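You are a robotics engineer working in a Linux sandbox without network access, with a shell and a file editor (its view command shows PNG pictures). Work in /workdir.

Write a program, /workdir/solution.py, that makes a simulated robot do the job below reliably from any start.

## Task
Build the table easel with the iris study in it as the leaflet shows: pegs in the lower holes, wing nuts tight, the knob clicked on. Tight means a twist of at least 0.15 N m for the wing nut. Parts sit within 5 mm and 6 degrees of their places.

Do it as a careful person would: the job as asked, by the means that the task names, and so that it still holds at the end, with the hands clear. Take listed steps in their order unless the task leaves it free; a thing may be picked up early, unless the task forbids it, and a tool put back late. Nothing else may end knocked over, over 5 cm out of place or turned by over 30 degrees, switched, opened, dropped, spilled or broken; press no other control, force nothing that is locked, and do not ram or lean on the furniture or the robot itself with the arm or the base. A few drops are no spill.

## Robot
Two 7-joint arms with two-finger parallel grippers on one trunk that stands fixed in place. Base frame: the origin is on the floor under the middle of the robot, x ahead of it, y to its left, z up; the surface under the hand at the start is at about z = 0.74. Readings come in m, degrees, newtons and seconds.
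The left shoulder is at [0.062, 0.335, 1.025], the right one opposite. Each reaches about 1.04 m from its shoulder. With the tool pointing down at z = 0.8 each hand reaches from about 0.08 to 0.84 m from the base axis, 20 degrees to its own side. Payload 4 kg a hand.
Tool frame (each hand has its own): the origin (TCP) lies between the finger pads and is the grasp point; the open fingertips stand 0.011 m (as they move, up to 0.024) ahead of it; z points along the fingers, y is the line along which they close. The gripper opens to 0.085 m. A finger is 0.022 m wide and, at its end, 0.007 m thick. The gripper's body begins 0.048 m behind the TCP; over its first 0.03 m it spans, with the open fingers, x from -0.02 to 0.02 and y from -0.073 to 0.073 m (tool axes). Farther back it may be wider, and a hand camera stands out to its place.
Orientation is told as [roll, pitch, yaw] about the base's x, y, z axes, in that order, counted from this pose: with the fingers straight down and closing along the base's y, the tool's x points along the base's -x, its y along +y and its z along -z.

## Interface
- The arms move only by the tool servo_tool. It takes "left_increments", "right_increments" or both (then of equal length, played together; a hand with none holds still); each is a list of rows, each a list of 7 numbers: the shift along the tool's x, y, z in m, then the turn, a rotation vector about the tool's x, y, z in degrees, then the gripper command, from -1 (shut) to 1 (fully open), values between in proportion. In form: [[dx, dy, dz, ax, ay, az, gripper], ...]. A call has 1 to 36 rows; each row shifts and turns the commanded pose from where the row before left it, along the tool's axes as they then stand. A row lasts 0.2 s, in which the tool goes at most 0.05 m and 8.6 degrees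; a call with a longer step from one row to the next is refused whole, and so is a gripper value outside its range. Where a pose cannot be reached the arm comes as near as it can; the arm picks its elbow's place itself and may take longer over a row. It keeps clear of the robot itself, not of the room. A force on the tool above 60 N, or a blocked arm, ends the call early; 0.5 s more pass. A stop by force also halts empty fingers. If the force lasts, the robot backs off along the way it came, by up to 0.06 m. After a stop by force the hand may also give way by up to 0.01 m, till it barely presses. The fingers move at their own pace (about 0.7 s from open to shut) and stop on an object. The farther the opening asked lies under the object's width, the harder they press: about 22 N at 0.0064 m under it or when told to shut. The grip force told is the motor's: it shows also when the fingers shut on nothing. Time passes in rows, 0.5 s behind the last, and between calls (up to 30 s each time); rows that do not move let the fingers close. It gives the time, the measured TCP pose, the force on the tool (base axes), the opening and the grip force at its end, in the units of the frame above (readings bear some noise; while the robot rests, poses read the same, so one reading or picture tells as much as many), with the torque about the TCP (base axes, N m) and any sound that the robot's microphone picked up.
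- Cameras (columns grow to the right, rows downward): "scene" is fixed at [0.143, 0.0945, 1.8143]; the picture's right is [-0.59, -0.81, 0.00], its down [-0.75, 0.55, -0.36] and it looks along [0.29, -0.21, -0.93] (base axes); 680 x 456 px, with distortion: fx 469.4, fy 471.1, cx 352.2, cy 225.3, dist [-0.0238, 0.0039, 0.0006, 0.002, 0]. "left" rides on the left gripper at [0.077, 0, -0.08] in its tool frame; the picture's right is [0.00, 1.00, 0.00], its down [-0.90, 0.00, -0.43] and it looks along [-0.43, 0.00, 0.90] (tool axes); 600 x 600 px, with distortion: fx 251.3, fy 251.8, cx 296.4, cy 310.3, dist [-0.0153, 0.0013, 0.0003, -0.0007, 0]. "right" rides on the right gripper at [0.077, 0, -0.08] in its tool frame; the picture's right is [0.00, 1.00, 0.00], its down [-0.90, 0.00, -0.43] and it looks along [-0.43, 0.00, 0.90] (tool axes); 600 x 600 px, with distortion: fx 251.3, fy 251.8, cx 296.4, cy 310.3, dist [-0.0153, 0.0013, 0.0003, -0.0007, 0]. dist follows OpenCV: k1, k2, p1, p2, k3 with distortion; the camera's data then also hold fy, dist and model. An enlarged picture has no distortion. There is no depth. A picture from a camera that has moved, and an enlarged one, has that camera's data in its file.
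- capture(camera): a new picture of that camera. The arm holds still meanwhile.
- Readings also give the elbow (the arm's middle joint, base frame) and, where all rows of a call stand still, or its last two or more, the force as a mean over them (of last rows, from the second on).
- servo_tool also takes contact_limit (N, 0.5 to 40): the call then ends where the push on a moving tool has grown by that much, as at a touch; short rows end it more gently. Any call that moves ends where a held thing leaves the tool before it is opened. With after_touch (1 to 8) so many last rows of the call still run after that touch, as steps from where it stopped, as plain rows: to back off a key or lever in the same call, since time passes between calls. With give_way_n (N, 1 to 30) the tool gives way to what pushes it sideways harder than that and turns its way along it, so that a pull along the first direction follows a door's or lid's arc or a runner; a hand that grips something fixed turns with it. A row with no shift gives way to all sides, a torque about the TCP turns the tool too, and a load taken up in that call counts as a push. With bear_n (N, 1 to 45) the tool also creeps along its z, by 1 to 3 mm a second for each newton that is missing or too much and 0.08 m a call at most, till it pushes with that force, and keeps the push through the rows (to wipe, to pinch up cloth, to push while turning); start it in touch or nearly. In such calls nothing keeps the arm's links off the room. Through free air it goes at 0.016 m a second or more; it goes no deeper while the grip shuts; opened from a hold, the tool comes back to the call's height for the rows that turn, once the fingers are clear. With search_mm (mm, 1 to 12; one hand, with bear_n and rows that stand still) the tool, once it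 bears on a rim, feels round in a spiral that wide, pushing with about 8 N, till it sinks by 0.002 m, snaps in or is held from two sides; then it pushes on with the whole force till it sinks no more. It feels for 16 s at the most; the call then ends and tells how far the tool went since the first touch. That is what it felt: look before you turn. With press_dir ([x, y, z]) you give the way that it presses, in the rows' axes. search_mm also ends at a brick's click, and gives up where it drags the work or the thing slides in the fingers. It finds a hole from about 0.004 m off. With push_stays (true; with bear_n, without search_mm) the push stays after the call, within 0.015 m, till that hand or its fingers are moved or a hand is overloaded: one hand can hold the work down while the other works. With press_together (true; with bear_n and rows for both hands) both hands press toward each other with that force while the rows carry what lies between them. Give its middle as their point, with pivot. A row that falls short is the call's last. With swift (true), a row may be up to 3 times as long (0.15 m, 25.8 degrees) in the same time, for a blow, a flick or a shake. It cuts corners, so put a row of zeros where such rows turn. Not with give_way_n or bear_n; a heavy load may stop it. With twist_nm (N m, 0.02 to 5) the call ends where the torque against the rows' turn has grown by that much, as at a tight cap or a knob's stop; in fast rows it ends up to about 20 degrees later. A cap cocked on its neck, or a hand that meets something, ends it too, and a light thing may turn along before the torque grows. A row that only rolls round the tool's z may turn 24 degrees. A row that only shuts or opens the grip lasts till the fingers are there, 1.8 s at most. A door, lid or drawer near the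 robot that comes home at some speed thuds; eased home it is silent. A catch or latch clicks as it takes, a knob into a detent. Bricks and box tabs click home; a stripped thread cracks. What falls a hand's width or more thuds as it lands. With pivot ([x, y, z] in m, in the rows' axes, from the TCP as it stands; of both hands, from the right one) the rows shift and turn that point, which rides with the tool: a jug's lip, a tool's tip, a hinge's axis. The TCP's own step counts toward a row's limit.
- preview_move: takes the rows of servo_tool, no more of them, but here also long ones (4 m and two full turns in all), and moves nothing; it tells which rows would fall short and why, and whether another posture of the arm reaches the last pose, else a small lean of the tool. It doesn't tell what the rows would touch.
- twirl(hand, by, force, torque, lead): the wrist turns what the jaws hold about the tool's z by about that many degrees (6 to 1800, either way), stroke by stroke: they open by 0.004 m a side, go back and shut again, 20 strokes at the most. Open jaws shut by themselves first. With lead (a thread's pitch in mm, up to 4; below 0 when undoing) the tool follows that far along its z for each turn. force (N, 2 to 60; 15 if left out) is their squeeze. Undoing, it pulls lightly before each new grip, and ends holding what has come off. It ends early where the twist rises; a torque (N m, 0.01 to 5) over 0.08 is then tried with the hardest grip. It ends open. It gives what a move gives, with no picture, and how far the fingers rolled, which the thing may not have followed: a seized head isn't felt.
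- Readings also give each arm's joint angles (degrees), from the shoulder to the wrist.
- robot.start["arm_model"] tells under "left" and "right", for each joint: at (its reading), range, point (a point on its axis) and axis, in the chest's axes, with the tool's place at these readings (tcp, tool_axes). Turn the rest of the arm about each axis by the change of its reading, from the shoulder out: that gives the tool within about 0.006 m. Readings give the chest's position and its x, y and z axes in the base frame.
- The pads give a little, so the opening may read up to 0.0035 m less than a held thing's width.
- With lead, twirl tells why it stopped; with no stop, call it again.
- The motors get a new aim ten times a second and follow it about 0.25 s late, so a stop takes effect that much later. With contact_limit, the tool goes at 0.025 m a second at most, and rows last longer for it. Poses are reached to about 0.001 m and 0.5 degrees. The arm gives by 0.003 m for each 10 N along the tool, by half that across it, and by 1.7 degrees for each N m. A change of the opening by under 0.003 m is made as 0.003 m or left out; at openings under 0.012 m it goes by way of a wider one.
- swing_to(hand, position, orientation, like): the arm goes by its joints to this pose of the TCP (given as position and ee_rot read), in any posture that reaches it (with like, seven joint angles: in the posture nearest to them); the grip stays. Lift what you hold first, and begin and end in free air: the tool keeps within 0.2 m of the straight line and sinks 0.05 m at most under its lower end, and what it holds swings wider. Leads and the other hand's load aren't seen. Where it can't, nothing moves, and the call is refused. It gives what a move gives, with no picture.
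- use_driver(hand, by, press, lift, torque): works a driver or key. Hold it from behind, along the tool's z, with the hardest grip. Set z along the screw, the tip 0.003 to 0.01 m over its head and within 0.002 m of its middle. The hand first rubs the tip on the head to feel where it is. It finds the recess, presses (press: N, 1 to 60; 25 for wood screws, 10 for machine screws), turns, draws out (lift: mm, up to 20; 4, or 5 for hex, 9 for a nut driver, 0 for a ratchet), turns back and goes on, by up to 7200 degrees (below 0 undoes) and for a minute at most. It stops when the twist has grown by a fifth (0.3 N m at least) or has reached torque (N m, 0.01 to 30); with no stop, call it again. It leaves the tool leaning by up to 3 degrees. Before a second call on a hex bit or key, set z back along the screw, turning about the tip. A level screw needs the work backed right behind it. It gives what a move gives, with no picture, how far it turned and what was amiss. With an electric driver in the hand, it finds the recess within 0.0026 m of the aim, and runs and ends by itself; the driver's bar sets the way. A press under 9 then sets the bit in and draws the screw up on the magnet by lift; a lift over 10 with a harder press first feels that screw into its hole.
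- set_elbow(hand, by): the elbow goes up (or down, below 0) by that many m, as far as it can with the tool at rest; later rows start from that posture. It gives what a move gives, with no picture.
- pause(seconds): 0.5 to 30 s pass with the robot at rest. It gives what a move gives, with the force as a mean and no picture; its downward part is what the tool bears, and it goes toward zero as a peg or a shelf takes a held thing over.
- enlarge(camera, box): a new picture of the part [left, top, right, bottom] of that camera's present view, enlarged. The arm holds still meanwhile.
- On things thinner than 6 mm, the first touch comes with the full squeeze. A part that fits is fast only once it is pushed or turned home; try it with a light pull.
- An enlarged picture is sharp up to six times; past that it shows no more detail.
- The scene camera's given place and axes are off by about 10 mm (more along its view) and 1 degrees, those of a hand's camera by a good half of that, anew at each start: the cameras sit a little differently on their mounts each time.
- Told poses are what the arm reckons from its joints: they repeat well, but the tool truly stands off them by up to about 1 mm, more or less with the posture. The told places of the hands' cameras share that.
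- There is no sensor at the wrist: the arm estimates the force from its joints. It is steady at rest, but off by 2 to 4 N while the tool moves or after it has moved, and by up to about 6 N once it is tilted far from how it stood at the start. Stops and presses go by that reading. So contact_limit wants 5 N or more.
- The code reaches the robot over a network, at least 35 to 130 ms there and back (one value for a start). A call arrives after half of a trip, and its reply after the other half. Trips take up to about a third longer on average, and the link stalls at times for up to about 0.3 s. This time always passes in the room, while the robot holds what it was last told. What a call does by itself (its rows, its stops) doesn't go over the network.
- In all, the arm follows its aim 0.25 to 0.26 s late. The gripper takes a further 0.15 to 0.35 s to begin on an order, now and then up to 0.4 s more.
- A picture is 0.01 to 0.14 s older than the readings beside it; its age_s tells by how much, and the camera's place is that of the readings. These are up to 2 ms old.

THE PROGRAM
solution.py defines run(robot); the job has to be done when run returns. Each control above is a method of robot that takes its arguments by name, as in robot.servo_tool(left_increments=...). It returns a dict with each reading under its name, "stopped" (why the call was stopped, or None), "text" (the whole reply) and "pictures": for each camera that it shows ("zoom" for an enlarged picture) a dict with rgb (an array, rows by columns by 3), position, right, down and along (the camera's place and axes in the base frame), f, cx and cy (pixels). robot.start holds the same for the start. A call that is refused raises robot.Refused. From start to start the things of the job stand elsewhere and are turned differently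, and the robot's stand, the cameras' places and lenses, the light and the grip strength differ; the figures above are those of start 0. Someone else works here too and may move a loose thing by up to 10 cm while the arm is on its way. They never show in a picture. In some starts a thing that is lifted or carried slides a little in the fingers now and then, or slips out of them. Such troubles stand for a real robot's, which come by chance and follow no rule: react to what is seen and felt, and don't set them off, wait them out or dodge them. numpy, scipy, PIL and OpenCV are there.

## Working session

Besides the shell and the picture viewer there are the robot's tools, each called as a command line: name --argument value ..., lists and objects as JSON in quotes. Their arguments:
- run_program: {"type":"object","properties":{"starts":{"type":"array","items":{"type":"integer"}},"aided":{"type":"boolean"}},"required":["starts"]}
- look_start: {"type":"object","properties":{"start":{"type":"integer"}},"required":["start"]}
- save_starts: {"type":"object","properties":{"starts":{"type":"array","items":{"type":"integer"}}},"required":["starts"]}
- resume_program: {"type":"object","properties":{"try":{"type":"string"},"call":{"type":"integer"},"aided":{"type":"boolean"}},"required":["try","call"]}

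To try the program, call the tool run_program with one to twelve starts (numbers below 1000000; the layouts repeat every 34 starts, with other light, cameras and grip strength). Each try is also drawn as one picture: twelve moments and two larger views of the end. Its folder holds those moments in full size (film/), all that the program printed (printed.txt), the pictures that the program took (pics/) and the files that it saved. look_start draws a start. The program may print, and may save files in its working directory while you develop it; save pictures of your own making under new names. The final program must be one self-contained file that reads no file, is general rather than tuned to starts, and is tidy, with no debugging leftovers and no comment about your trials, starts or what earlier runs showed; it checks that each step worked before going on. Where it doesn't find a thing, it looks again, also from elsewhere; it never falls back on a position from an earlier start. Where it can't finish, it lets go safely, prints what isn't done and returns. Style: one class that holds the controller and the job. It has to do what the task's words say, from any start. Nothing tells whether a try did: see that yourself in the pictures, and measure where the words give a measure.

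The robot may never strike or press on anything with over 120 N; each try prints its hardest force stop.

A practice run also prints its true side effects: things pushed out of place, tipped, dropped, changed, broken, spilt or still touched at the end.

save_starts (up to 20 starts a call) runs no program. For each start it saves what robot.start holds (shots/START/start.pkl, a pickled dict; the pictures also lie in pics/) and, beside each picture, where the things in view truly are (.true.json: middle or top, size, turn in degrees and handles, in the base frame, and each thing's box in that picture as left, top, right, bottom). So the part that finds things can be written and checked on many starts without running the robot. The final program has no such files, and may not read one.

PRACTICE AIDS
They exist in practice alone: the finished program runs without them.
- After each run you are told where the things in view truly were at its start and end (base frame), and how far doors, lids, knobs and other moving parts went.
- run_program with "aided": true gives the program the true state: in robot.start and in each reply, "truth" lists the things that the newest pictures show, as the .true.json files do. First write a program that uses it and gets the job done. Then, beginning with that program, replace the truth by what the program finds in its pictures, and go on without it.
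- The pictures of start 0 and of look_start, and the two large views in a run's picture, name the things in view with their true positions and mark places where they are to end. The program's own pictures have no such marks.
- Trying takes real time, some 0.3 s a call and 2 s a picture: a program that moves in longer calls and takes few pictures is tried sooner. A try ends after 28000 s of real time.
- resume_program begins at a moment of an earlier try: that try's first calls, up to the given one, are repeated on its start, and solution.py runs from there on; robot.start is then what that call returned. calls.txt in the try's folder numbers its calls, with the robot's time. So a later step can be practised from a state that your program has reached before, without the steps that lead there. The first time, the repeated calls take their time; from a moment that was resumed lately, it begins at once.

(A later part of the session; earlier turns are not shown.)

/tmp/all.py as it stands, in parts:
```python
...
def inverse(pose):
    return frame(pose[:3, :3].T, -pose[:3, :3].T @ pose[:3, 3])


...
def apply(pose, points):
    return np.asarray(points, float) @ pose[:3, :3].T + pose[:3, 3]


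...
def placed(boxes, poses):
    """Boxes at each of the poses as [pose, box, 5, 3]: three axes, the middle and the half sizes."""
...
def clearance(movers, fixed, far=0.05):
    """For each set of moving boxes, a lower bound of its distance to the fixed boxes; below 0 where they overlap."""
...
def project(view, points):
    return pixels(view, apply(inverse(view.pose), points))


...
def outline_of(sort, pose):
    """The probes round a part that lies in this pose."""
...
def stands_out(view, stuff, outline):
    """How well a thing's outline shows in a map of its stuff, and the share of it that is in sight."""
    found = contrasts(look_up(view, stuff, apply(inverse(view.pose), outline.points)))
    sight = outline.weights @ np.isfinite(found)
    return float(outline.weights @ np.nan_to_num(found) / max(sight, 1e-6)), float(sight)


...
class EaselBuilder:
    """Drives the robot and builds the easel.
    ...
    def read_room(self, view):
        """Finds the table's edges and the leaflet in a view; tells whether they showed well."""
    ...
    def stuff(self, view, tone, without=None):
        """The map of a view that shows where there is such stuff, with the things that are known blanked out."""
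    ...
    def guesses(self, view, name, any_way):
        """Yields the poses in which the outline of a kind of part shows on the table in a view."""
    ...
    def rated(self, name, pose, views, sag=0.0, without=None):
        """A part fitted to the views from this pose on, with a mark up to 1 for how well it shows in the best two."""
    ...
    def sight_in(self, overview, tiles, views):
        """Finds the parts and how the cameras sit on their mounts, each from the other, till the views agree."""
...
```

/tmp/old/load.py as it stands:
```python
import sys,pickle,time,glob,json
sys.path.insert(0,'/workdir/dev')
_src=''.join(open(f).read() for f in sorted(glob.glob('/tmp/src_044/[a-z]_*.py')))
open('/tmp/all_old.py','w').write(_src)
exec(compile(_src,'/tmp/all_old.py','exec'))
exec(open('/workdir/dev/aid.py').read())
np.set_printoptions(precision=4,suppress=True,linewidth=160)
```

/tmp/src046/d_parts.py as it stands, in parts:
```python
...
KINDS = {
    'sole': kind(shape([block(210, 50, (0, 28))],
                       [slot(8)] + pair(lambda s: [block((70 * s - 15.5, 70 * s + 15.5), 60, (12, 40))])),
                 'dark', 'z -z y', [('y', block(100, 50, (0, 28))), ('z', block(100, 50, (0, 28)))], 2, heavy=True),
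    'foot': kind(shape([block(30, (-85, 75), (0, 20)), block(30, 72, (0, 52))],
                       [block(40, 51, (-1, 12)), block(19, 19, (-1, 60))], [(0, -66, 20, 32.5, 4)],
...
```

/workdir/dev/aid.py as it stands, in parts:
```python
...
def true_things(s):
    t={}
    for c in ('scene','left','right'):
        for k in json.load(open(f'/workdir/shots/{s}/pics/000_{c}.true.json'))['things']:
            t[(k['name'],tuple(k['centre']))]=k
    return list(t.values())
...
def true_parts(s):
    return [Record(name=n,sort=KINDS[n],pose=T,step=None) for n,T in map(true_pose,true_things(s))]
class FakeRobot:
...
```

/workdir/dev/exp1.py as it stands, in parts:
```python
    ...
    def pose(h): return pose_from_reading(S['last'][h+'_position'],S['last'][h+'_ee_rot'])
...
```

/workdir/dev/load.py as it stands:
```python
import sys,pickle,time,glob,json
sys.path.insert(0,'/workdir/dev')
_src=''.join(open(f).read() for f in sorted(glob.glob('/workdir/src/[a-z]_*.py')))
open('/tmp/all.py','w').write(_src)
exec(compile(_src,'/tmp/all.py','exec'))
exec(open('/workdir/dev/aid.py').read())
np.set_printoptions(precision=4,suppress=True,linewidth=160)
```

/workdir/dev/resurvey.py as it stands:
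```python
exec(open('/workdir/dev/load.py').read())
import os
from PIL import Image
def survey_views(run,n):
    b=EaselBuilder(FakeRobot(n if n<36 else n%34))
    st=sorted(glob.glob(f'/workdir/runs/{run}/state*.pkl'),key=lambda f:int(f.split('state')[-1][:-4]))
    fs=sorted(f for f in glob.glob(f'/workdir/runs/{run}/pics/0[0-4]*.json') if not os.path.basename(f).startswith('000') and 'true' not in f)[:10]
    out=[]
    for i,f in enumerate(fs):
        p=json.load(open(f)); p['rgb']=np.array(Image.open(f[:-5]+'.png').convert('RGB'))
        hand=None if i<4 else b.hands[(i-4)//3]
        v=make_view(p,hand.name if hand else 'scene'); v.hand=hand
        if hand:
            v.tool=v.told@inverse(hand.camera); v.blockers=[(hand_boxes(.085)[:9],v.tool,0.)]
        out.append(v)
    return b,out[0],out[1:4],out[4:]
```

View /tmp/m.jpg

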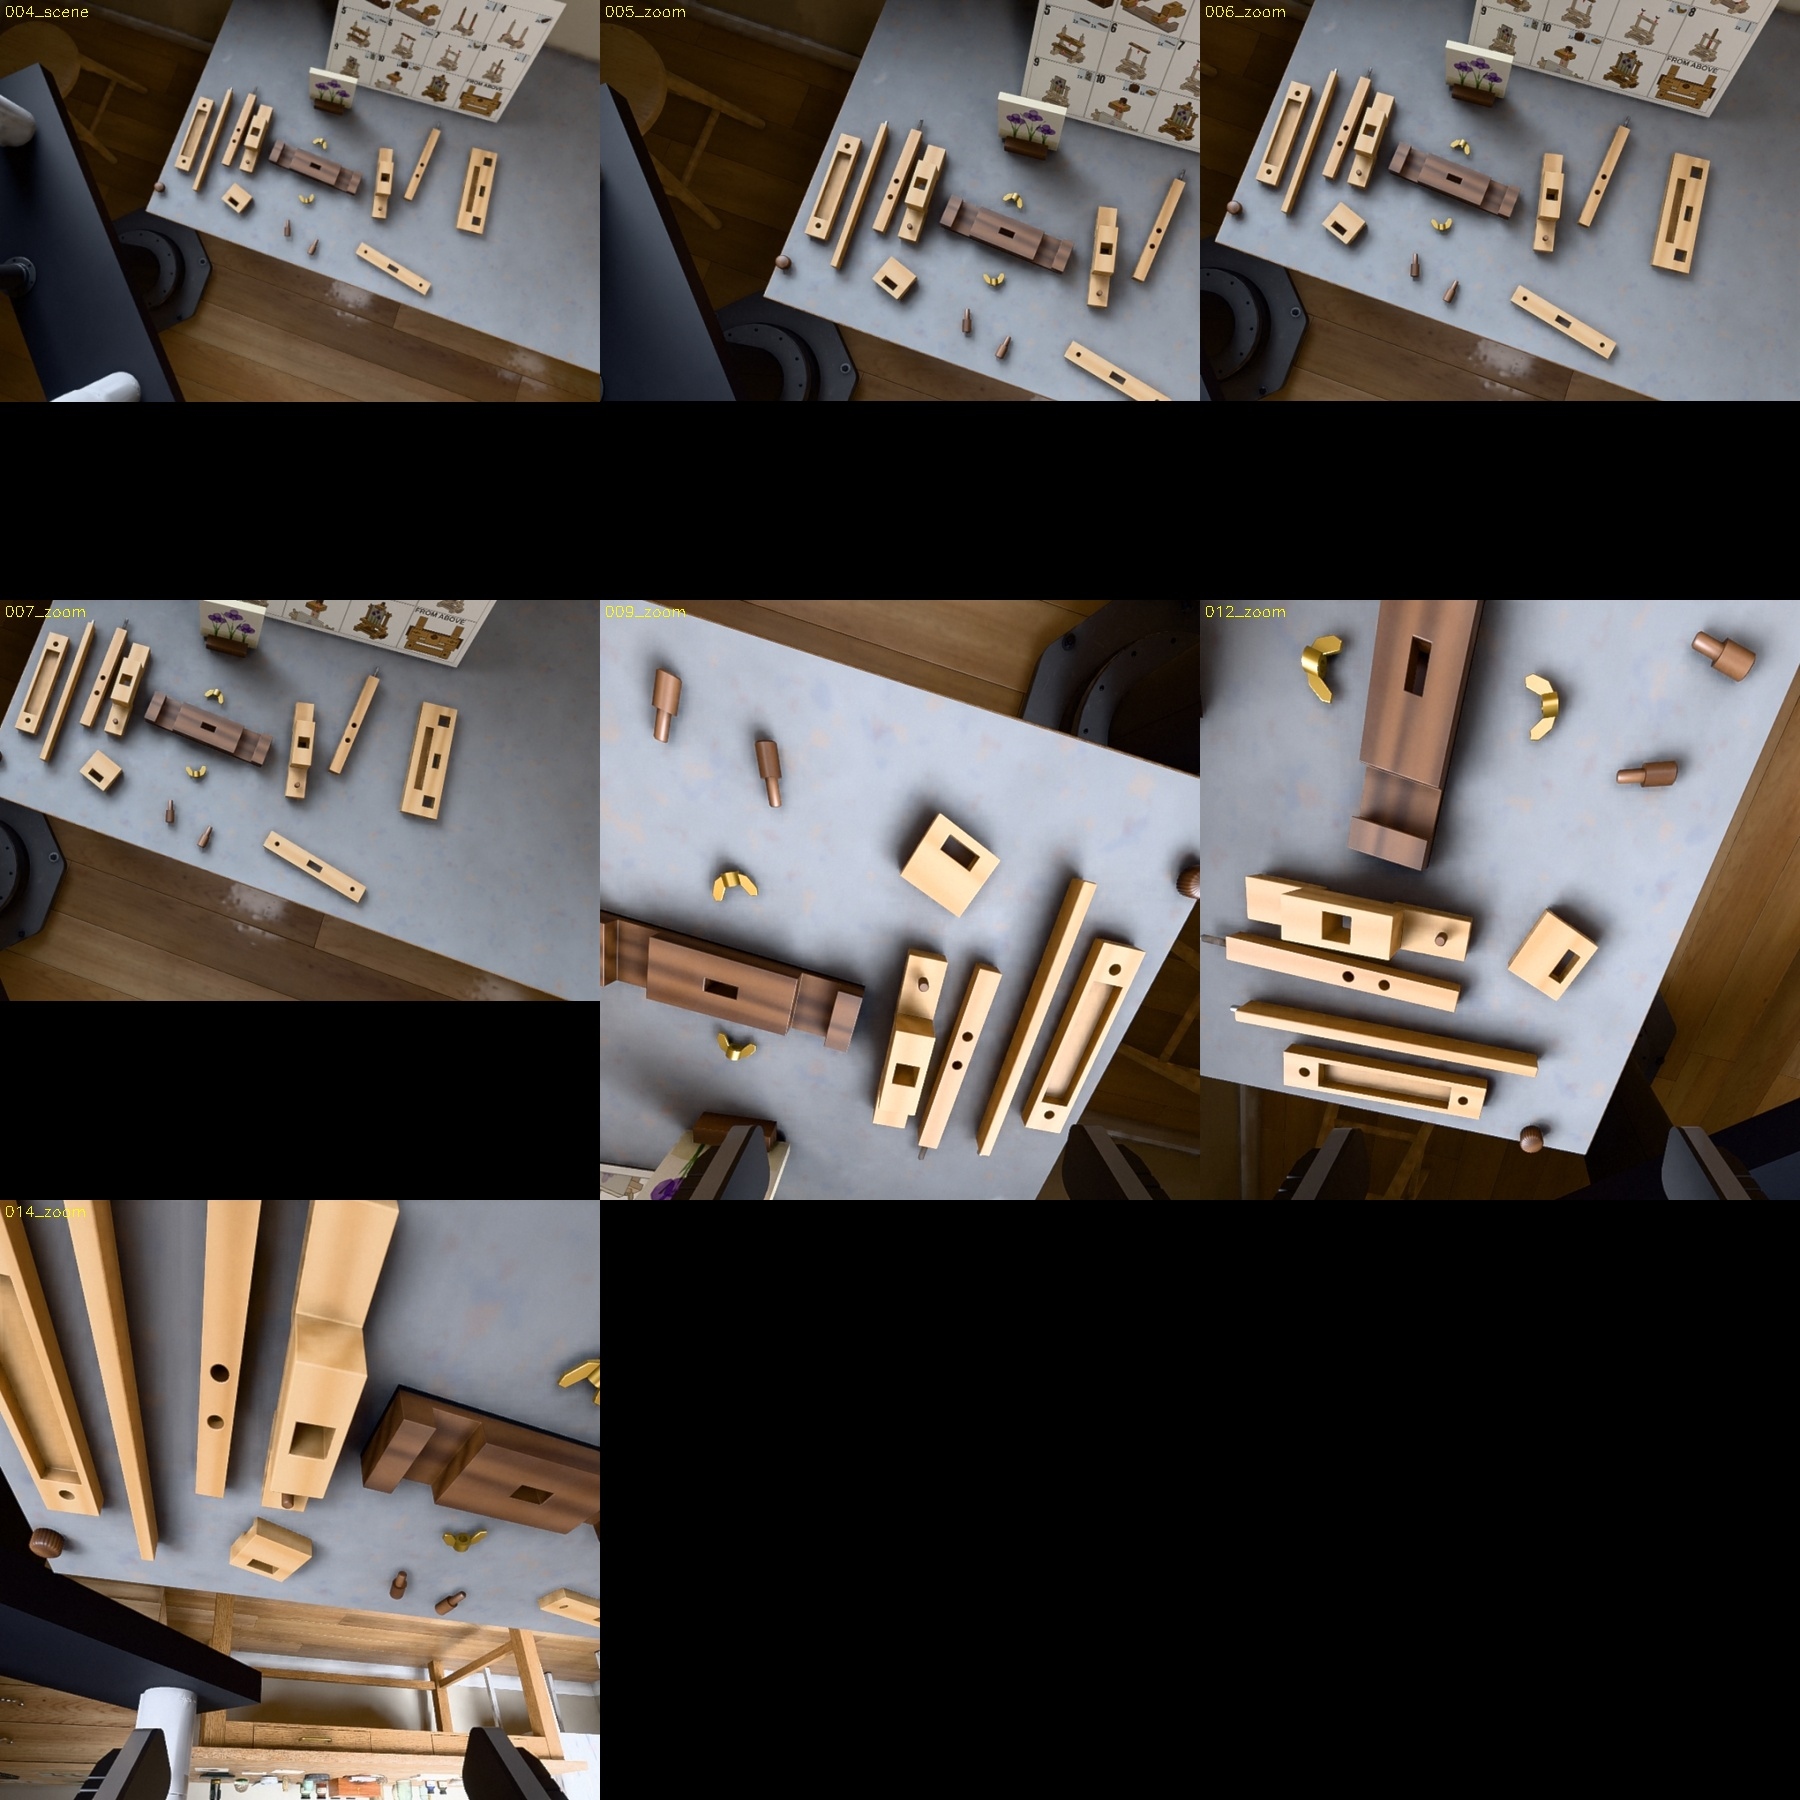

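```bash
cd /workdir; cat src/e_find.py; grep -n "study" src/*.py | cut -c1-170
```

```text
# ---------------------------------------------------------------- finding things in a picture

TONES = {'light': 0.15, 'dark': -0.3, 'brass': 0.0, 'paper': 0.8}
BOARD = shape([block(420, (0, 3), (0, 297))])
BOARD_LEAN = turn('x', -30)


def silhouette(view, things):
    """The pixels that the things, each (boxes, pose, slack), cover."""
    mask = np.zeros(view.size[::-1], np.uint8)
    for boxes, pose, slack in things:
        for box in boxes:
            seen = apply(inverse(view.pose) @ pose, corners(np.linspace(box[:, 0] + slack, box[:, 1] - slack, 4, axis=1)))
            uv = np.clip(pixels(view, seen[seen[:, 2] > 0.01]), -1e4, 1e4)
            if len(uv) > 2:
                cv2.fillConvexPoly(mask, cv2.convexHull(uv.round().astype(np.int32)), 1)
    return mask > 0


def tone_map(view, tone, covered=()):
    """How much each pixel looks like this stuff rather than the grey table: its warmth and a share of its brightness."""
    image = cv2.GaussianBlur(view.image.astype(np.float32), (0, 0), 0.7) + 8
    tones = np.log(image[..., 0] / image[..., 2]) + TONES[tone] * np.log(image.mean(2))
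    return np.where(silhouette(view, [*view.blockers, *covered]), np.nan, tones)


def foreground(view, tone, covered, height):
    """From 0 where a pixel shows the bare table to 1 where it shows such stuff; NaN where it is covered."""
    tones = tone_map(view, tone, covered)
    width = int(0.1 * view.f / np.linalg.norm(on_plane(view, view.centre, height) - view.pose[:3, 3])) + 9
    smooth = cv2.medianBlur(np.nan_to_num(tones, nan=9), 5)
    bare = np.minimum(ndimage.grey_opening(smooth, width), np.percentile(smooth, 15) + 0.3)
    return np.clip((tones - bare - 0.12) / 0.28, 0, 1)


def look_up(view, image, seen):
    """The image's values at points that are given in the camera's frame; NaN outside of it."""
    uv = pixels(view, seen).astype(np.float32).reshape(-1, 2)
    rows = np.resize(uv, (len(uv) // 1000 + 1, 1000, 2))
    values = cv2.remap(np.asarray(image, np.float32), rows, None, cv2.INTER_NEAREST, borderValue=np.nan)
    return values.ravel()[:len(uv)].reshape(seen.shape[:-1])


def probes(points, sides):
    """Sets of two points on a thing and two beside it, in an order that goes round its sides; each side weighs alike."""
    sides = np.array(sides)
    counts = np.bincount(sides)[sides]
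    rank = np.array([(sides[:i] == side).sum() for i, side in enumerate(sides)])
    order = np.argsort(rank, kind='stable')
    return Record(points=np.array(points)[order], weights=1 / counts[order] / len(set(sides)))


def outline_of(sort, pose):
    """The probes round a part that lies in this pose."""
    upward = np.abs(pose[2, :3]).argmax()
    across = np.delete(np.arange(3), upward)
    boxes = sort.form.hull[:, [*across, upward]]
    boxes = boxes[np.ptp(boxes[:, :2], axis=2).min(1) > 0.0061]
    points, sides = [], []
    for (side, (axis, end)), box in itertools.product(enumerate(itertools.product((0, 1), (0, 1))), boxes):
        count = int(np.ptp(box[1 - axis]) / 0.022) + 2
        for share in 0.5 + ((0.25 + 0.618 * np.arange(count)) % 1 - 0.5) * (1 - 1 / count):
            rim, out = np.zeros(2), np.eye(2)[axis] * (2 * end - 1)
            rim[axis], rim[1 - axis] = box[axis, end], box[1 - axis, 0] + share * np.ptp(box[1 - axis])
            inner, outer = rim - (0.002 if sort.small else 0.003) * out, rim + 0.0035 * out
            under, beside = (boxes[((p > boxes[:, :2, 0] - 0.001) & (p < boxes[:, :2, 1] + 0.001)).all(1)]
                             for p in (inner, outer))
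            if not len(beside):
                low, top = under[:, 2, 0].min(), under[:, 2, 1].max()
                points.append([(*inner, top - 0.003), (*inner, low + 0.003), (*outer, top), (*outer, low)])
                sides.append(side)
    return probes(apply(pose, np.array(points)[..., np.argsort([*across, upward])]), sides)


def flipped(sort, pose):
    """The pose of a lying part, turned end for end within its outline."""
    points = apply(inverse(pose), outline_of(sort, pose).points).reshape(-1, 3)
    return about(apply(pose, (points.min(0) + points.max(0)) / 2), turn('z', 180)) @ pose


def lookalikes(sort, pose):
    """The pose of a lying part, and the others with much the same outline: rolled, turned over or end for end."""
    rests, poses = sorted(sort.rests, key=lambda rest: -rest[2, :3] @ pose[2, :3]), []
    for rest in rests:
        facing, other = rest[2, :3] @ rests[0][2, :3], pose @ inverse(rests[0]) @ rest
        for each in [other] * bool(facing > 0.75) if sort.small else [other, flipped(sort, other)] * bool(abs(facing) > 0.75):
            if all(apart(each @ alike, known)[1] > 10 for known in poses for alike in sort.alike):
                poses.append(each)
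    angles = [90] if sort is KINDS['upright'] else range(30, 180, 30) if sort is KINDS['nut'] and pose[2, 2] > 0.9 else []
    return poses + [each @ turn('z', angle) for each in poses for angle in angles]


def bored(view, pose):
    """Counts the holes that a view shows on an upright where this pose has them, less the places that belie it."""
    verdict, light = 0.0, np.where(silhouette(view, view.blockers), np.nan, cv2.blur(view.image[..., 0], (3, 3)))
    for angle in range(0, 360, 90):
        face = inverse(view.pose) @ pose @ turn('z', angle) @ shift(0, 0.009)
        line = look_up(view, light, apply(face, np.outer(np.arange(178) * MM, UP)))
        for middle in (58, 86) if -unit(face[:3, 3] + 0.07 * face[:3, 2]) @ face[:3, 1] > 0.45 else ():
            around = line[middle - 13:middle + 14]
            if np.isfinite(around).all():
                dark = around[8:-8].min() < 0.6 * min(np.median(around[:5]), np.median(around[-5:]))
                verdict += (1 if dark else -0.5) * (-1 if angle % 180 else 1)
    return verdict


def painted(view, pose):
    """Above 0 if the view shows the irises on the front of the study or none on its back; below 0 the other way round."""
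    verdict, image = 0.0, view.image.astype(np.float32) + 8
    violet = np.where(silhouette(view, view.blockers), np.nan, np.log(image[..., 2] / image[..., 1]))
    x, z = np.meshgrid(np.linspace(-0.04, 0.04, 30), np.linspace(0.03, 0.135, 40))
    for side in (-1, 1):
        face = apply(inverse(view.pose) @ pose, np.stack([x, np.full(x.shape, side * 0.006), z], -1))
        facing = -side * unit(face.mean((0, 1))) @ (inverse(view.pose) @ pose)[:3, 1]
        values = look_up(view, violet, face)
        if facing > 0.15 and np.isfinite(values).mean() > 0.7:
            verdict -= side * facing * np.clip((values > np.nanmedian(values) + 0.3).mean() / 0.04 - 1, -0.5, 1)
    return verdict


def board_outline():
    """The probes round the leaflet."""
    points, sides = [], []
    for side, out in enumerate(np.array([(0, 0, -1), (-1, 0, 0), (1, 0, 0), (0, 0, 1)])):
        for share in (np.arange(9) * 0.618 + 0.5) % 1 * 1.8 - 0.9:
            rim = BOARD.middle + (out + share * out[::-1]) * np.ptp(BOARD.bounds, axis=1) / 2
            points.append(apply(BOARD_LEAN, rim + np.array([[-0.012], [-0.012], [0.014], [0.014]]) * out))
            sides.append(side)
    return probes(points, sides)


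def contrasts(values):
    """How well each probe stands out, up to 1; NaN where it is out of sight."""
    inner = np.fmin(values[..., 0], values[..., 1])
    return np.clip(inner - np.fmin(values[..., 2], values[..., 3]), -0.5, 1)


def stands_out(view, stuff, outline):
    """How well a thing's outline shows in a map of its stuff, and the share of it that is in sight."""
    found = contrasts(look_up(view, stuff, apply(inverse(view.pose), outline.points)))
    sight = outline.weights @ np.isfinite(found)
    return float(outline.weights @ np.nan_to_num(found) / max(sight, 1e-6)), float(sight)


def best_places(view, stuff, outline, spots, yaws, count):
    """The poses, at the spots and headings, in which a thing's outline shows best in a map of its stuff, with scores."""
    to_camera = inverse(view.pose)
    turns = np.array([turn('z', yaw) for yaw in yaws])
    offsets = np.einsum('ij,njk,pqk->pnqi', to_camera[:3, :3], turns[:, :3, :3], outline.points).astype(np.float32)
    origins = apply(to_camera, spots).astype(np.float32)
    filled = sum(np.nan_to_num(look_up(view, stuff, origins[:, None] + offset[:, 0]), nan=0.6) for offset in offsets[:6])
    spot, yaw = np.divmod(np.argsort(-filled, None)[:max(filled.size // 6, 5000)], len(yaws))
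    scores = np.zeros(len(spot))
    for k, (offset, weight) in enumerate(zip(offsets, outline.weights)):
        scores += weight * np.nan_to_num(contrasts(look_up(view, stuff, origins[spot, None] + offset[yaw])))
        if k % 4 == 3 or k == len(offsets) - 1:
            best = np.argsort(-scores)[:max(len(scores) // 5, 3000)]
            spot, yaw, scores = spot[best], yaw[best], scores[best]
    places = []
    while len(scores) and len(places) < count:
        turned = (yaws[yaw] - yaws[yaw[0]] + 180) % 360 - 180
        near = (np.linalg.norm(spots[spot] - spots[spot[0]], axis=1) < 0.015) & (np.abs(turned) < 40)
        good = near & (scores > scores[0] - 0.03)
        places.append((shift(*spots[spot[good]].mean(0)) @ turn('z', yaws[yaw[0]] + turned[good].mean()), float(scores[0])))
        spot, yaw, scores = spot[~near], yaw[~near], scores[~near]
    return places


def plane_grid(middle, radius, pace):
    """A square of points round a point, at its height."""
    steps = np.arange(-int(radius / pace), int(radius / pace) + 1) * pace
    return middle + np.stack([*np.meshgrid(steps, steps, indexing='ij'), np.zeros((len(steps),) * 2)], -1)


def table_corner(view, middle, yaws, pace=0.005):
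    """The pose of the table's front left corner, x toward the back, and how long its two edges were seen.

    They are the lines, at one of the headings, along which the grey top meets the warm floor.
    """
    points = plane_grid(middle, 0.9, pace)
    warmth = look_up(view, tone_map(view, 'brass'), apply(inverse(view.pose), points))
    grey = np.nanpercentile(warmth[np.linalg.norm(points - middle, axis=2) < 0.3], 30)
    bare = np.where(np.isnan(warmth), np.nan, ndimage.grey_opening(np.nan_to_num(warmth - grey, nan=-9), 9))
    half, best = len(points) // 2, (0.0, np.eye(4), (0.0, 0.0))

    def votes(inside, outside):
        return np.nan_to_num(np.clip((outside - inside) / 0.4 - 0.5, 0, 1) * (np.abs(inside) < 0.4))

    for yaw in yaws:
        turned = cv2.warpAffine(bare, cv2.getRotationMatrix2D((half, half), -yaw, 1), bare.shape,
                                flags=cv2.INTER_NEAREST, borderValue=np.nan)
        fronts = ndimage.uniform_filter1d(votes(turned[4:half], turned[:half - 4]).sum(1), 3)
        front = fronts.argmax() + 2
        lefts = ndimage.uniform_filter1d(votes(turned[front:, half:-4], turned[front:, half + 4:]).sum(0), 3)
        corner = shift(*middle) @ turn('z', yaw) @ shift((front - half) * pace, (lefts.argmax() + 2) * pace)
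        best = max(best, (fronts.max() + lefts.max(), corner, (fronts.max() * pace, lefts.max() * pace)),
                   key=lambda entry: entry[0])
    return best[1:]
src/a_geom.py:1:"""Builds the table easel with the iris study in it, step by step as the leaflet shows.
src/d_parts.py:68:    'study': kind(shape([block(100, 12, (0, 147))], fillet=0.3),
src/d_parts.py:189:       step('study', (0, -21.2, 82), [(8, (0, -21.2, 93))], [(0, 0, 17), (0, -40, 35)]),
src/d_parts.py:200:        'mast': (0.5, 0.5, 0.1, 0.3, 0.3, 2), 'study': (3, 0.6, 0.5, 1, 0.3, 0.6), 'clamp': (1.5, 1.5, 1, 2, 1, 1.5),
src/e_find.py:110:    """Above 0 if the view shows the irises on the front of the study or none on its back; below 0 the other way round."""
src/o_plan.py:11:        study = self.parts[STUDY]
src/o_plan.py:12:        return np.concatenate(boxes + ([hull_at(study.sort, study.pose)] if number < STUDY and study.pose is not None else []))
src/o_plan.py:173:        if step.name == 'study' or direct and direct.cost < 6 + 3 * part.layings:
src/o_plan.py:247:        others = [each for each in self.loose() if each is not part and each.name != 'study' and each.layings < 4]
src/o_plan.py:320:                or first_of(self.shoving(part) for part in twins + hemmed if part.shoves < 5 and part.name != 'study'))
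src/r_survey.py:63:            rest = moved(rest, RACK_FLOOR * UP) if name == 'study' and rest[2, 2] > 0.9 else rest
src/r_survey.py:104:            if part.name == 'study':
src/r_survey.py:132:                    if part.name == 'study' and part.pose[2, 2] > 0.9:
src/r_survey.py:237:        near = [each for each in self.loose() if each is not part and each.name != 'study'
```

```bash
cd /workdir; sed -n 1,110p src/d_parts.py; cat > /tmp/t.py <<'E'
exec(open('/workdir/dev/resurvey.py').read())
b,ov,tiles,views=survey_views('046_start24',24); b.spent[0]=1
b.read_room(ov); b.sight_in(ov,tiles,views)
T=[p for p in true_parts(24) if p.name=='study'][0]
print('clear',clearance(placed(T.sort.form.hull,T.pose),b.fixtures['leaflet']))
for v in tiles+views:
    gs=list(b.guesses(v,'study',False))
    g=b.rated('study',T.pose,[v])
    print(v.camera,'true: mark',round(g.mark,2),g.sighted,round(g.share,2),stands_out(v,b.stuff(v,'paper'),outline_of(T.sort,g.pose)),[(np.linalg.norm(p[:3,3]-T.pose[:3,3])*1e3).round() for p in gs[::2]])
ims=[np.dstack([np.nan_to_num(b.stuff(v,KINDS['study'].tone),nan=.5)*255]*3).astype(np.uint8) for v in tiles[:2]]
cv2.imwrite('/tmp/m.jpg',np.hstack(ims))
for n in range(34):
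    k=[k for k in true_things(n) if k['name']=='iris study']
    print(n,k and (k[0]['centre'][:2],k[0]['yaw']),end='; ')
E
python3 /tmp/t.py
```

```text
# ---------------------------------------------------------------- the parts

def pair(make):
    """What make gives for the left and for the right side, in one list."""
    return [thing for side in (-1, 1) for thing in make(side)]


def bores(radius, height):
    return pair(lambda s: ring((70 * s, 0, 0), 2, radius, -1, True) + ring((70 * s, 0, height), 2, radius, 1, True))


def slot(floor=-1):
    return block(25, 11, (floor, 60))


def kind(form, tone, rests, grips, turns=1, heavy=False):
    """A kind of part.

    rests names the axes that may point up as it lies loose, the usual one first. grips lists the
    closing axis and the block between the pads, with 'round' where they touch it along a line only.
    Turned about its z by a turns-th of a circle, it is the same.
    """
    ups = {'z': np.eye(4), '-z': turn('x', 180), 'y': turn('x', 90), '-y': turn('x', -90),
           'x': turn('y', -90), '-x': turn('y', 90)}
    lying = []
    for name in rests.split():
        outline = apply(ups[name], corners(form.bounds))
        lying.append(shift(*-outline.mean(0)[:2], -outline[:, 2].min()) @ ups[name])
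    return Record(form=form, tone=tone, rests=lying, layings=[(rest, np.eye(4)) for rest in lying], grips=grips,
                  heavy=heavy, grasps=None,
                  small=np.ptp(form.bounds, axis=1).max() < 0.04,
                  alike=np.array([turn('z', 360 * i / turns) for i in range(turns)]))


WING = [(6.5, 1.65), (11.9, 4.1), (16.8, 12.9), (15.9, 17.8), (11.3, 17.8), (6.2, 10.1)]
KINDS = {
    'sole': kind(shape([block(210, 50, (0, 28))],
                       [slot(8)] + pair(lambda s: [block((70 * s - 15.5, 70 * s + 15.5), 60, (12, 40))])),
                 'dark', 'z -z y', [('y', block(100, 50, (0, 28))), ('z', block(100, 50, (0, 28)))], 2, heavy=True),
    'foot': kind(shape([block(30, (-85, 75), (0, 20)), block(30, 72, (0, 52))],
                       [block(40, 51, (-1, 12)), block(19, 19, (-1, 60))], [(0, -66, 20, 32.5, 4)],
                       ring((0, -66, 33.5), 2, 3.3, 1) + ring((0, -66, 20), 2, 4, 1, convex=False), fillet=0.6),
                 'light', 'z x -x -z', [('x', block(30, 72, (12, 52))), ('y', block(30, 72, (20, 52)))]),
    'upright': kind(shape([block(18, 18, (0, 178))], [], [(0, 0, 178, 201, 3)],
                          pair(lambda s: ring((0, 9 * s, 58), 1, 4.4, s, True) + ring((0, 9 * s, 86), 1, 4.4, s, True))
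                          + ring((0, 0, 201), 2, 2, 1), fillet=0.3),
                    'light', '-y x', [('x', block(18, 18, (0, 178))), ('y', block(18, 18, (0, 178)))], 2),
    'peg': kind(shape(rods=[(0, 0, 0, 19, 7), (0, 0, -16, 0, 4)], extra=[block(4, 4, (-17, 20))],
                      lines=ring((0, 0, 0), 2, 7, -1) + ring((0, 0, 20), 2, 6, 1) + ring((0, 0, -17), 2, 3, -1)),
                'dark', 'y -z', [('x', block(14, 14, (0, 19)), 'round')], 12),
    'trough': kind(shape([block(176, 34, (0, 16))], [block(116, 24, (5, 30))], lines=bores(4.6, 16), fillet=0.3),
                   'light', 'z -z y', [('y', block(176, 34, (0, 16))), ('z', block(176, 34, (0, 16)))], 2),
    'ledge': kind(shape([block(190, (-40, 18), (0, 16))], [slot(), block(108, (-28, -14.4), (5, 30))]
                        + pair(lambda s: [block((70 * s - 9.5, 70 * s + 9.5), 19, 60)]), fillet=0.3),
                  'light', 'z -z y -y', [('y', block(190, (-40, 18), (0, 16))), ('z', block(190, (-40, 18), (0, 16)))]),
    'rail': kind(shape([block(176, 28.5, (0, 12))], [slot()], lines=bores(3.87, 12), fillet=0.3),
                 'light', 'z y', [('y', block(176, 28.5, (0, 12))), ('z', block(176, 28.5, (0, 12)))], 2),
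    'nut': kind(shape(rods=[(0, 0, 0, 9.15, 6.5)],
                      extra=pair(lambda s: [block(sorted((6.5 * s, 12.8 * s)), 2.5, (3, 12)),
                                            block(sorted((10.2 * s, 16.9 * s)), 2.5, (9, 17.8))]),
                      lines=ring((0, 0, 0), 2, 6.5, -1) + ring((0, 0, 9.15), 2, 6.5, 1)
                      + pair(lambda s: plate([(s * x, z) for x, z in WING][::s], 2.5))),
                'brass', 'y z', [], 2),
    'mast': kind(shape([block(24, 10, (0, 248))], [], [(0, 0, 248, 257, 3)], ring((0, 0, 257), 2, 2.5, 1), fillet=0.7),
                 'light', 'x y', [('y', block(24, 10, (0, 248))), ('x', block(24, 10, (0, 248)))], 2),
    'study': kind(shape([block(100, 12, (0, 147))], fillet=0.3),
                  'paper', 'z -y y x -x', [('y', block(100, 12, (121, 147)))]),
    'clamp': kind(shape([block(52, (-35, 12), (0, 18))], [block(25.5, 11.5, 60), block(60, (-28.6, -13.5), (-1, 5))],
                        fillet=0.7),
                  'light', 'z -z y -y x -x', [('x', block(52, (-35, 12), (0, 18))), ('y', block(52, (-35, 12), (0, 18))),
                                              ('z', block(52, (-35, 12), (0, 18)))]),
    'knob': kind(shape(rods=[(0, 0, 0, 13, 11)], extra=[block(8, 8, (0, 16))],
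                       lines=ring((0, 0, 0), 2, 11, -1), contours=ring((0, 0, 13), 2, 11, 1)),
                 'dark', 'z -z y', [('x', block(22, 22, (0, 13)), 'round')], 12),
}
FINGER_ROOM = 0.007
WEAK = 3.5

# Let go on its side, a wing nut may tip onto its wings. From a lean it rights itself on its base.
NUT_PITCH = 31
KINDS['nut'].rests.append(KINDS['nut'].rests[0] @ about((0, -0.0065, 0.00915), turn('x', NUT_PITCH)))
KINDS['nut'].layings = [(KINDS['nut'].rests[1], about((0, -0.0065 * side, 0), turn('x', 32 * side)))
                        for side in (0, 1, -1)] + KINDS['nut'].layings[:1]


def block_pinches(sort):
    """Yields the pinches of a part's grips: the pose of the fingertips' middle, the width and the cost."""
    for name, box, *touch in sort.grips:
        closing = 'xyz'.index(name)
        short, long = sorted({0, 1, 2} - {closing}, key=lambda a: box[a, 1] - box[a, 0])
        if touch:
            short, long = 1 - closing, 2
        size = box[:, 1] - box[:, 0]
        spots = np.tile(box.mean(1), (int(size[long] / 0.002) + 1, 1 if touch else int(size[short] / 0.002) + 1, 1))
        spots[..., long] += np.linspace(-0.48, 0.48, spots.shape[0])[:, None] * size[long]
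        spots[..., short] += 0 if touch else np.linspace(-0.45, 0.45, spots.shape[1]) * size[short]
        spots = spots.reshape(-1, 3)
        full = min(len(spots), 11 if touch else 110)
        pace, brim = np.clip(size[long] / 8, 0.0015, 0.012), 0.003 if touch else 1e-9
        for angle in np.radians(np.arange(0, 360, 15)):
            z = np.cos(angle) * np.eye(3)[long] + np.sin(angle) * np.eye(3)[short]
            rotation = np.stack([np.cross(np.eye(3)[closing], z), np.eye(3)[closing], z], 1)
            depths = [np.sign(z[short]) * (size[short] / 2 - spare - 0.011 * abs(z[long]))
                      for spare in (0.0022, 0.006, 0.013, 0.022)] if abs(z[short]) > 0.01 else [0.0]
            for depth, along in itertools.product(depths, np.arange(-size[long] / 2 - 0.006, size[long] / 2 + 0.01, pace)):
                tip = box.mean(1) + depth * np.eye(3)[short] + along * np.eye(3)[long]
                seen = (spots - tip) @ rotation
                held = np.clip(np.min([0.011 - np.abs(seen[:, 0]), -seen[:, 2], seen[:, 2] + 0.034], 0) / brim, 0, 1)
clear [0.038]
scene true: mark 0.67 True 0.83 (0.4275598699847857, 1.0) [np.float64(392.0), np.float64(128.0), np.float64(128.0), np.float64(416.0), np.float64(397.0), np.float64(438.0)]
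scene true: mark 0.69 True 0.85 (0.45754777143398917, 1.0) [np.float64(24.0), np.float64(384.0), np.float64(30.0), np.float64(366.0), np.float64(128.0), np.float64(128.0)]
scene true: mark 0.62 True 0.78 (0.3836474344134331, 1.0) [np.float64(33.0), np.float64(30.0), np.float64(417.0), np.float64(65.0), np.float64(397.0), np.float64(128.0)]
left true: mark 0.65 True 0.86 (0.4379145950078964, 0.6666666666666667) [np.float64(335.0), np.float64(380.0), np.float64(372.0), np.float64(380.0), np.float64(333.0), np.float64(356.0)]
left true: mark 0.0 False 0.0 (0.0, 0.0) [np.float64(277.0), np.float64(340.0), np.float64(345.0), np.float64(303.0), np.float64(356.0), np.float64(354.0)]
left true: mark 0.0 False 0.0 (0.0, 0.0) [np.float64(188.0), np.float64(395.0), np.float64(374.0), np.float64(168.0), np.float64(296.0), np.float64(180.0)]
right true: mark 0.0 False 0.0 (0.0, 0.0) [np.float64(370.0), np.float64(362.0), np.float64(227.0), np.float64(238.0), np.float64(312.0), np.float64(314.0)]
right true: mark 0.0 False 0.0 (0.0, 0.08333333333333333) [np.float64(269.0), np.float64(253.0), np.float64(271.0), np.float64(321.0), np.float64(253.0), np.float64(279.0)]
right true: mark 0.57 True 0.89 (0.3491889184171504, 0.4583333333333333) [np.float64(10.0), np.float64(167.0), np.float64(350.0), np.float64(151.0), np.float64(382.0), np.float64(12.0)]
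0 ([0.635, -0.021], -99.0); 1 ([0.713, 0.032], -54.0); 2 ([0.68, 0.068], -29.0); 3 ([0.625, 0.108], -59.0); 4 ([0.606, 0.097], -65.0); 5 ([0.692, 0.164], -27.0); 6 ([0.708, 0.058], -14.0); 7 ([0.724, 0.046], -41.0); 8 ([0.753, 0.126], -49.0); 9 ([0.752, 0.229], -68.0); 10 ([0.649, 0.154], -57.0); 11 ([0.701, 0.185], -42.0); 12 ([0.666, 0.169], -31.0); 13 ([0.691, 0.174], -27.0); 14 ([0.716, 0.144], -49.0); 15 ([0.637, 0.227], -47.0); 16 ([0.692, 0.199], -58.0); 17 ([0.509, -0.069], -116.0); 18 ([0.644, 0.188], -33.0); 19 ([0.708, 0.05], -63.0); 20 ([0.685, 0.214], -55.0); 21 ([0.729, 0.011], -33.0); 22 ([0.653, 0.082], -32.0); 23 ([0.691, 0.112], -24.0); 24 ([0.758, 0.065], -40.0); 25 ([0.693, 0.097], -25.0); 26 ([0.66, 0.086], -46.0); 27 ([0.642, -0.009], -51.0); 28 ([0.698, 0.135], -26.0); 29 ([0.662, 0.217], -34.0); 30 ([0.708, 0.271], -74.0); 31 ([0.628, 0.13], -43.0); 32 ([0.632, -0.022], -70.0); 33 ([0.682, 0.081], -54.0); 
```

View /tmp/m.jpg

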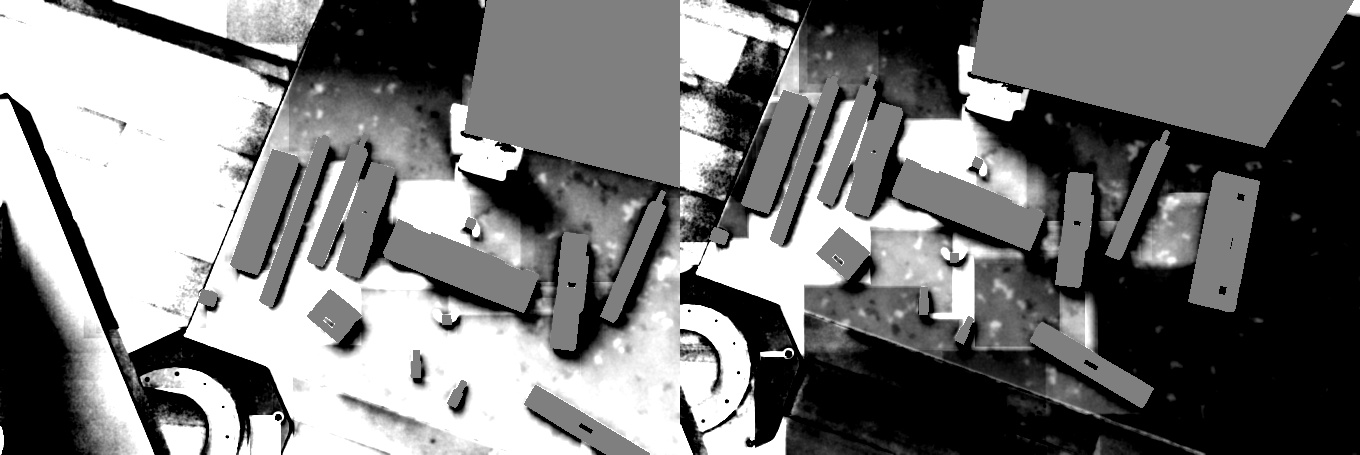

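```bash
cd /workdir; cat > /tmp/t.py <<'E'
exec(open('/workdir/dev/load.py').read())
ims=[];vs=[]
for n in range(36):
    b=EaselBuilder(FakeRobot(n)); T=[p for p in true_parts(n) if p.name=='study']
    if not T: continue
    v=b.scene; P=T[0].pose
    s=-1 if apply(inverse(P),v.pose[:3,3])[1]<0 else 1
    x,z=np.meshgrid(np.linspace(-.07,.07,140),np.linspace(.18,-.03,210))
    uv=project(v,apply(P,np.stack([x,x*0+s*.006,z],-1))).astype(np.float32)
    im=cv2.remap(v.image,uv,None,cv2.INTER_LINEAR)[...,::-1].copy(); cv2.putText(im,f'{n} {s}',(2,12),0,.45,(0,255,255)); ims.append(im)
while len(ims)%12: ims.append(ims[0]*0)
cv2.imwrite('/tmp/m.jpg',np.vstack([np.hstack(ims[i:i+12]) for i in range(0,len(ims),12)]))
E
python3 /tmp/t.py; ls runs/046_start20/*study*
```

```text
runs/046_start20/f0640_look_study.jpg
runs/046_start20/f0647_hold_study.jpg
runs/046_start20/f0650_meas_study.jpg
runs/046_start20/f0653_meas_study.jpg
runs/046_start20/f0655_meas_study.jpg
runs/046_start20/f0658_meas_study.jpg
runs/046_start20/f0663_meas_study.jpg
runs/046_start20/f0666_seated_study.jpg
```

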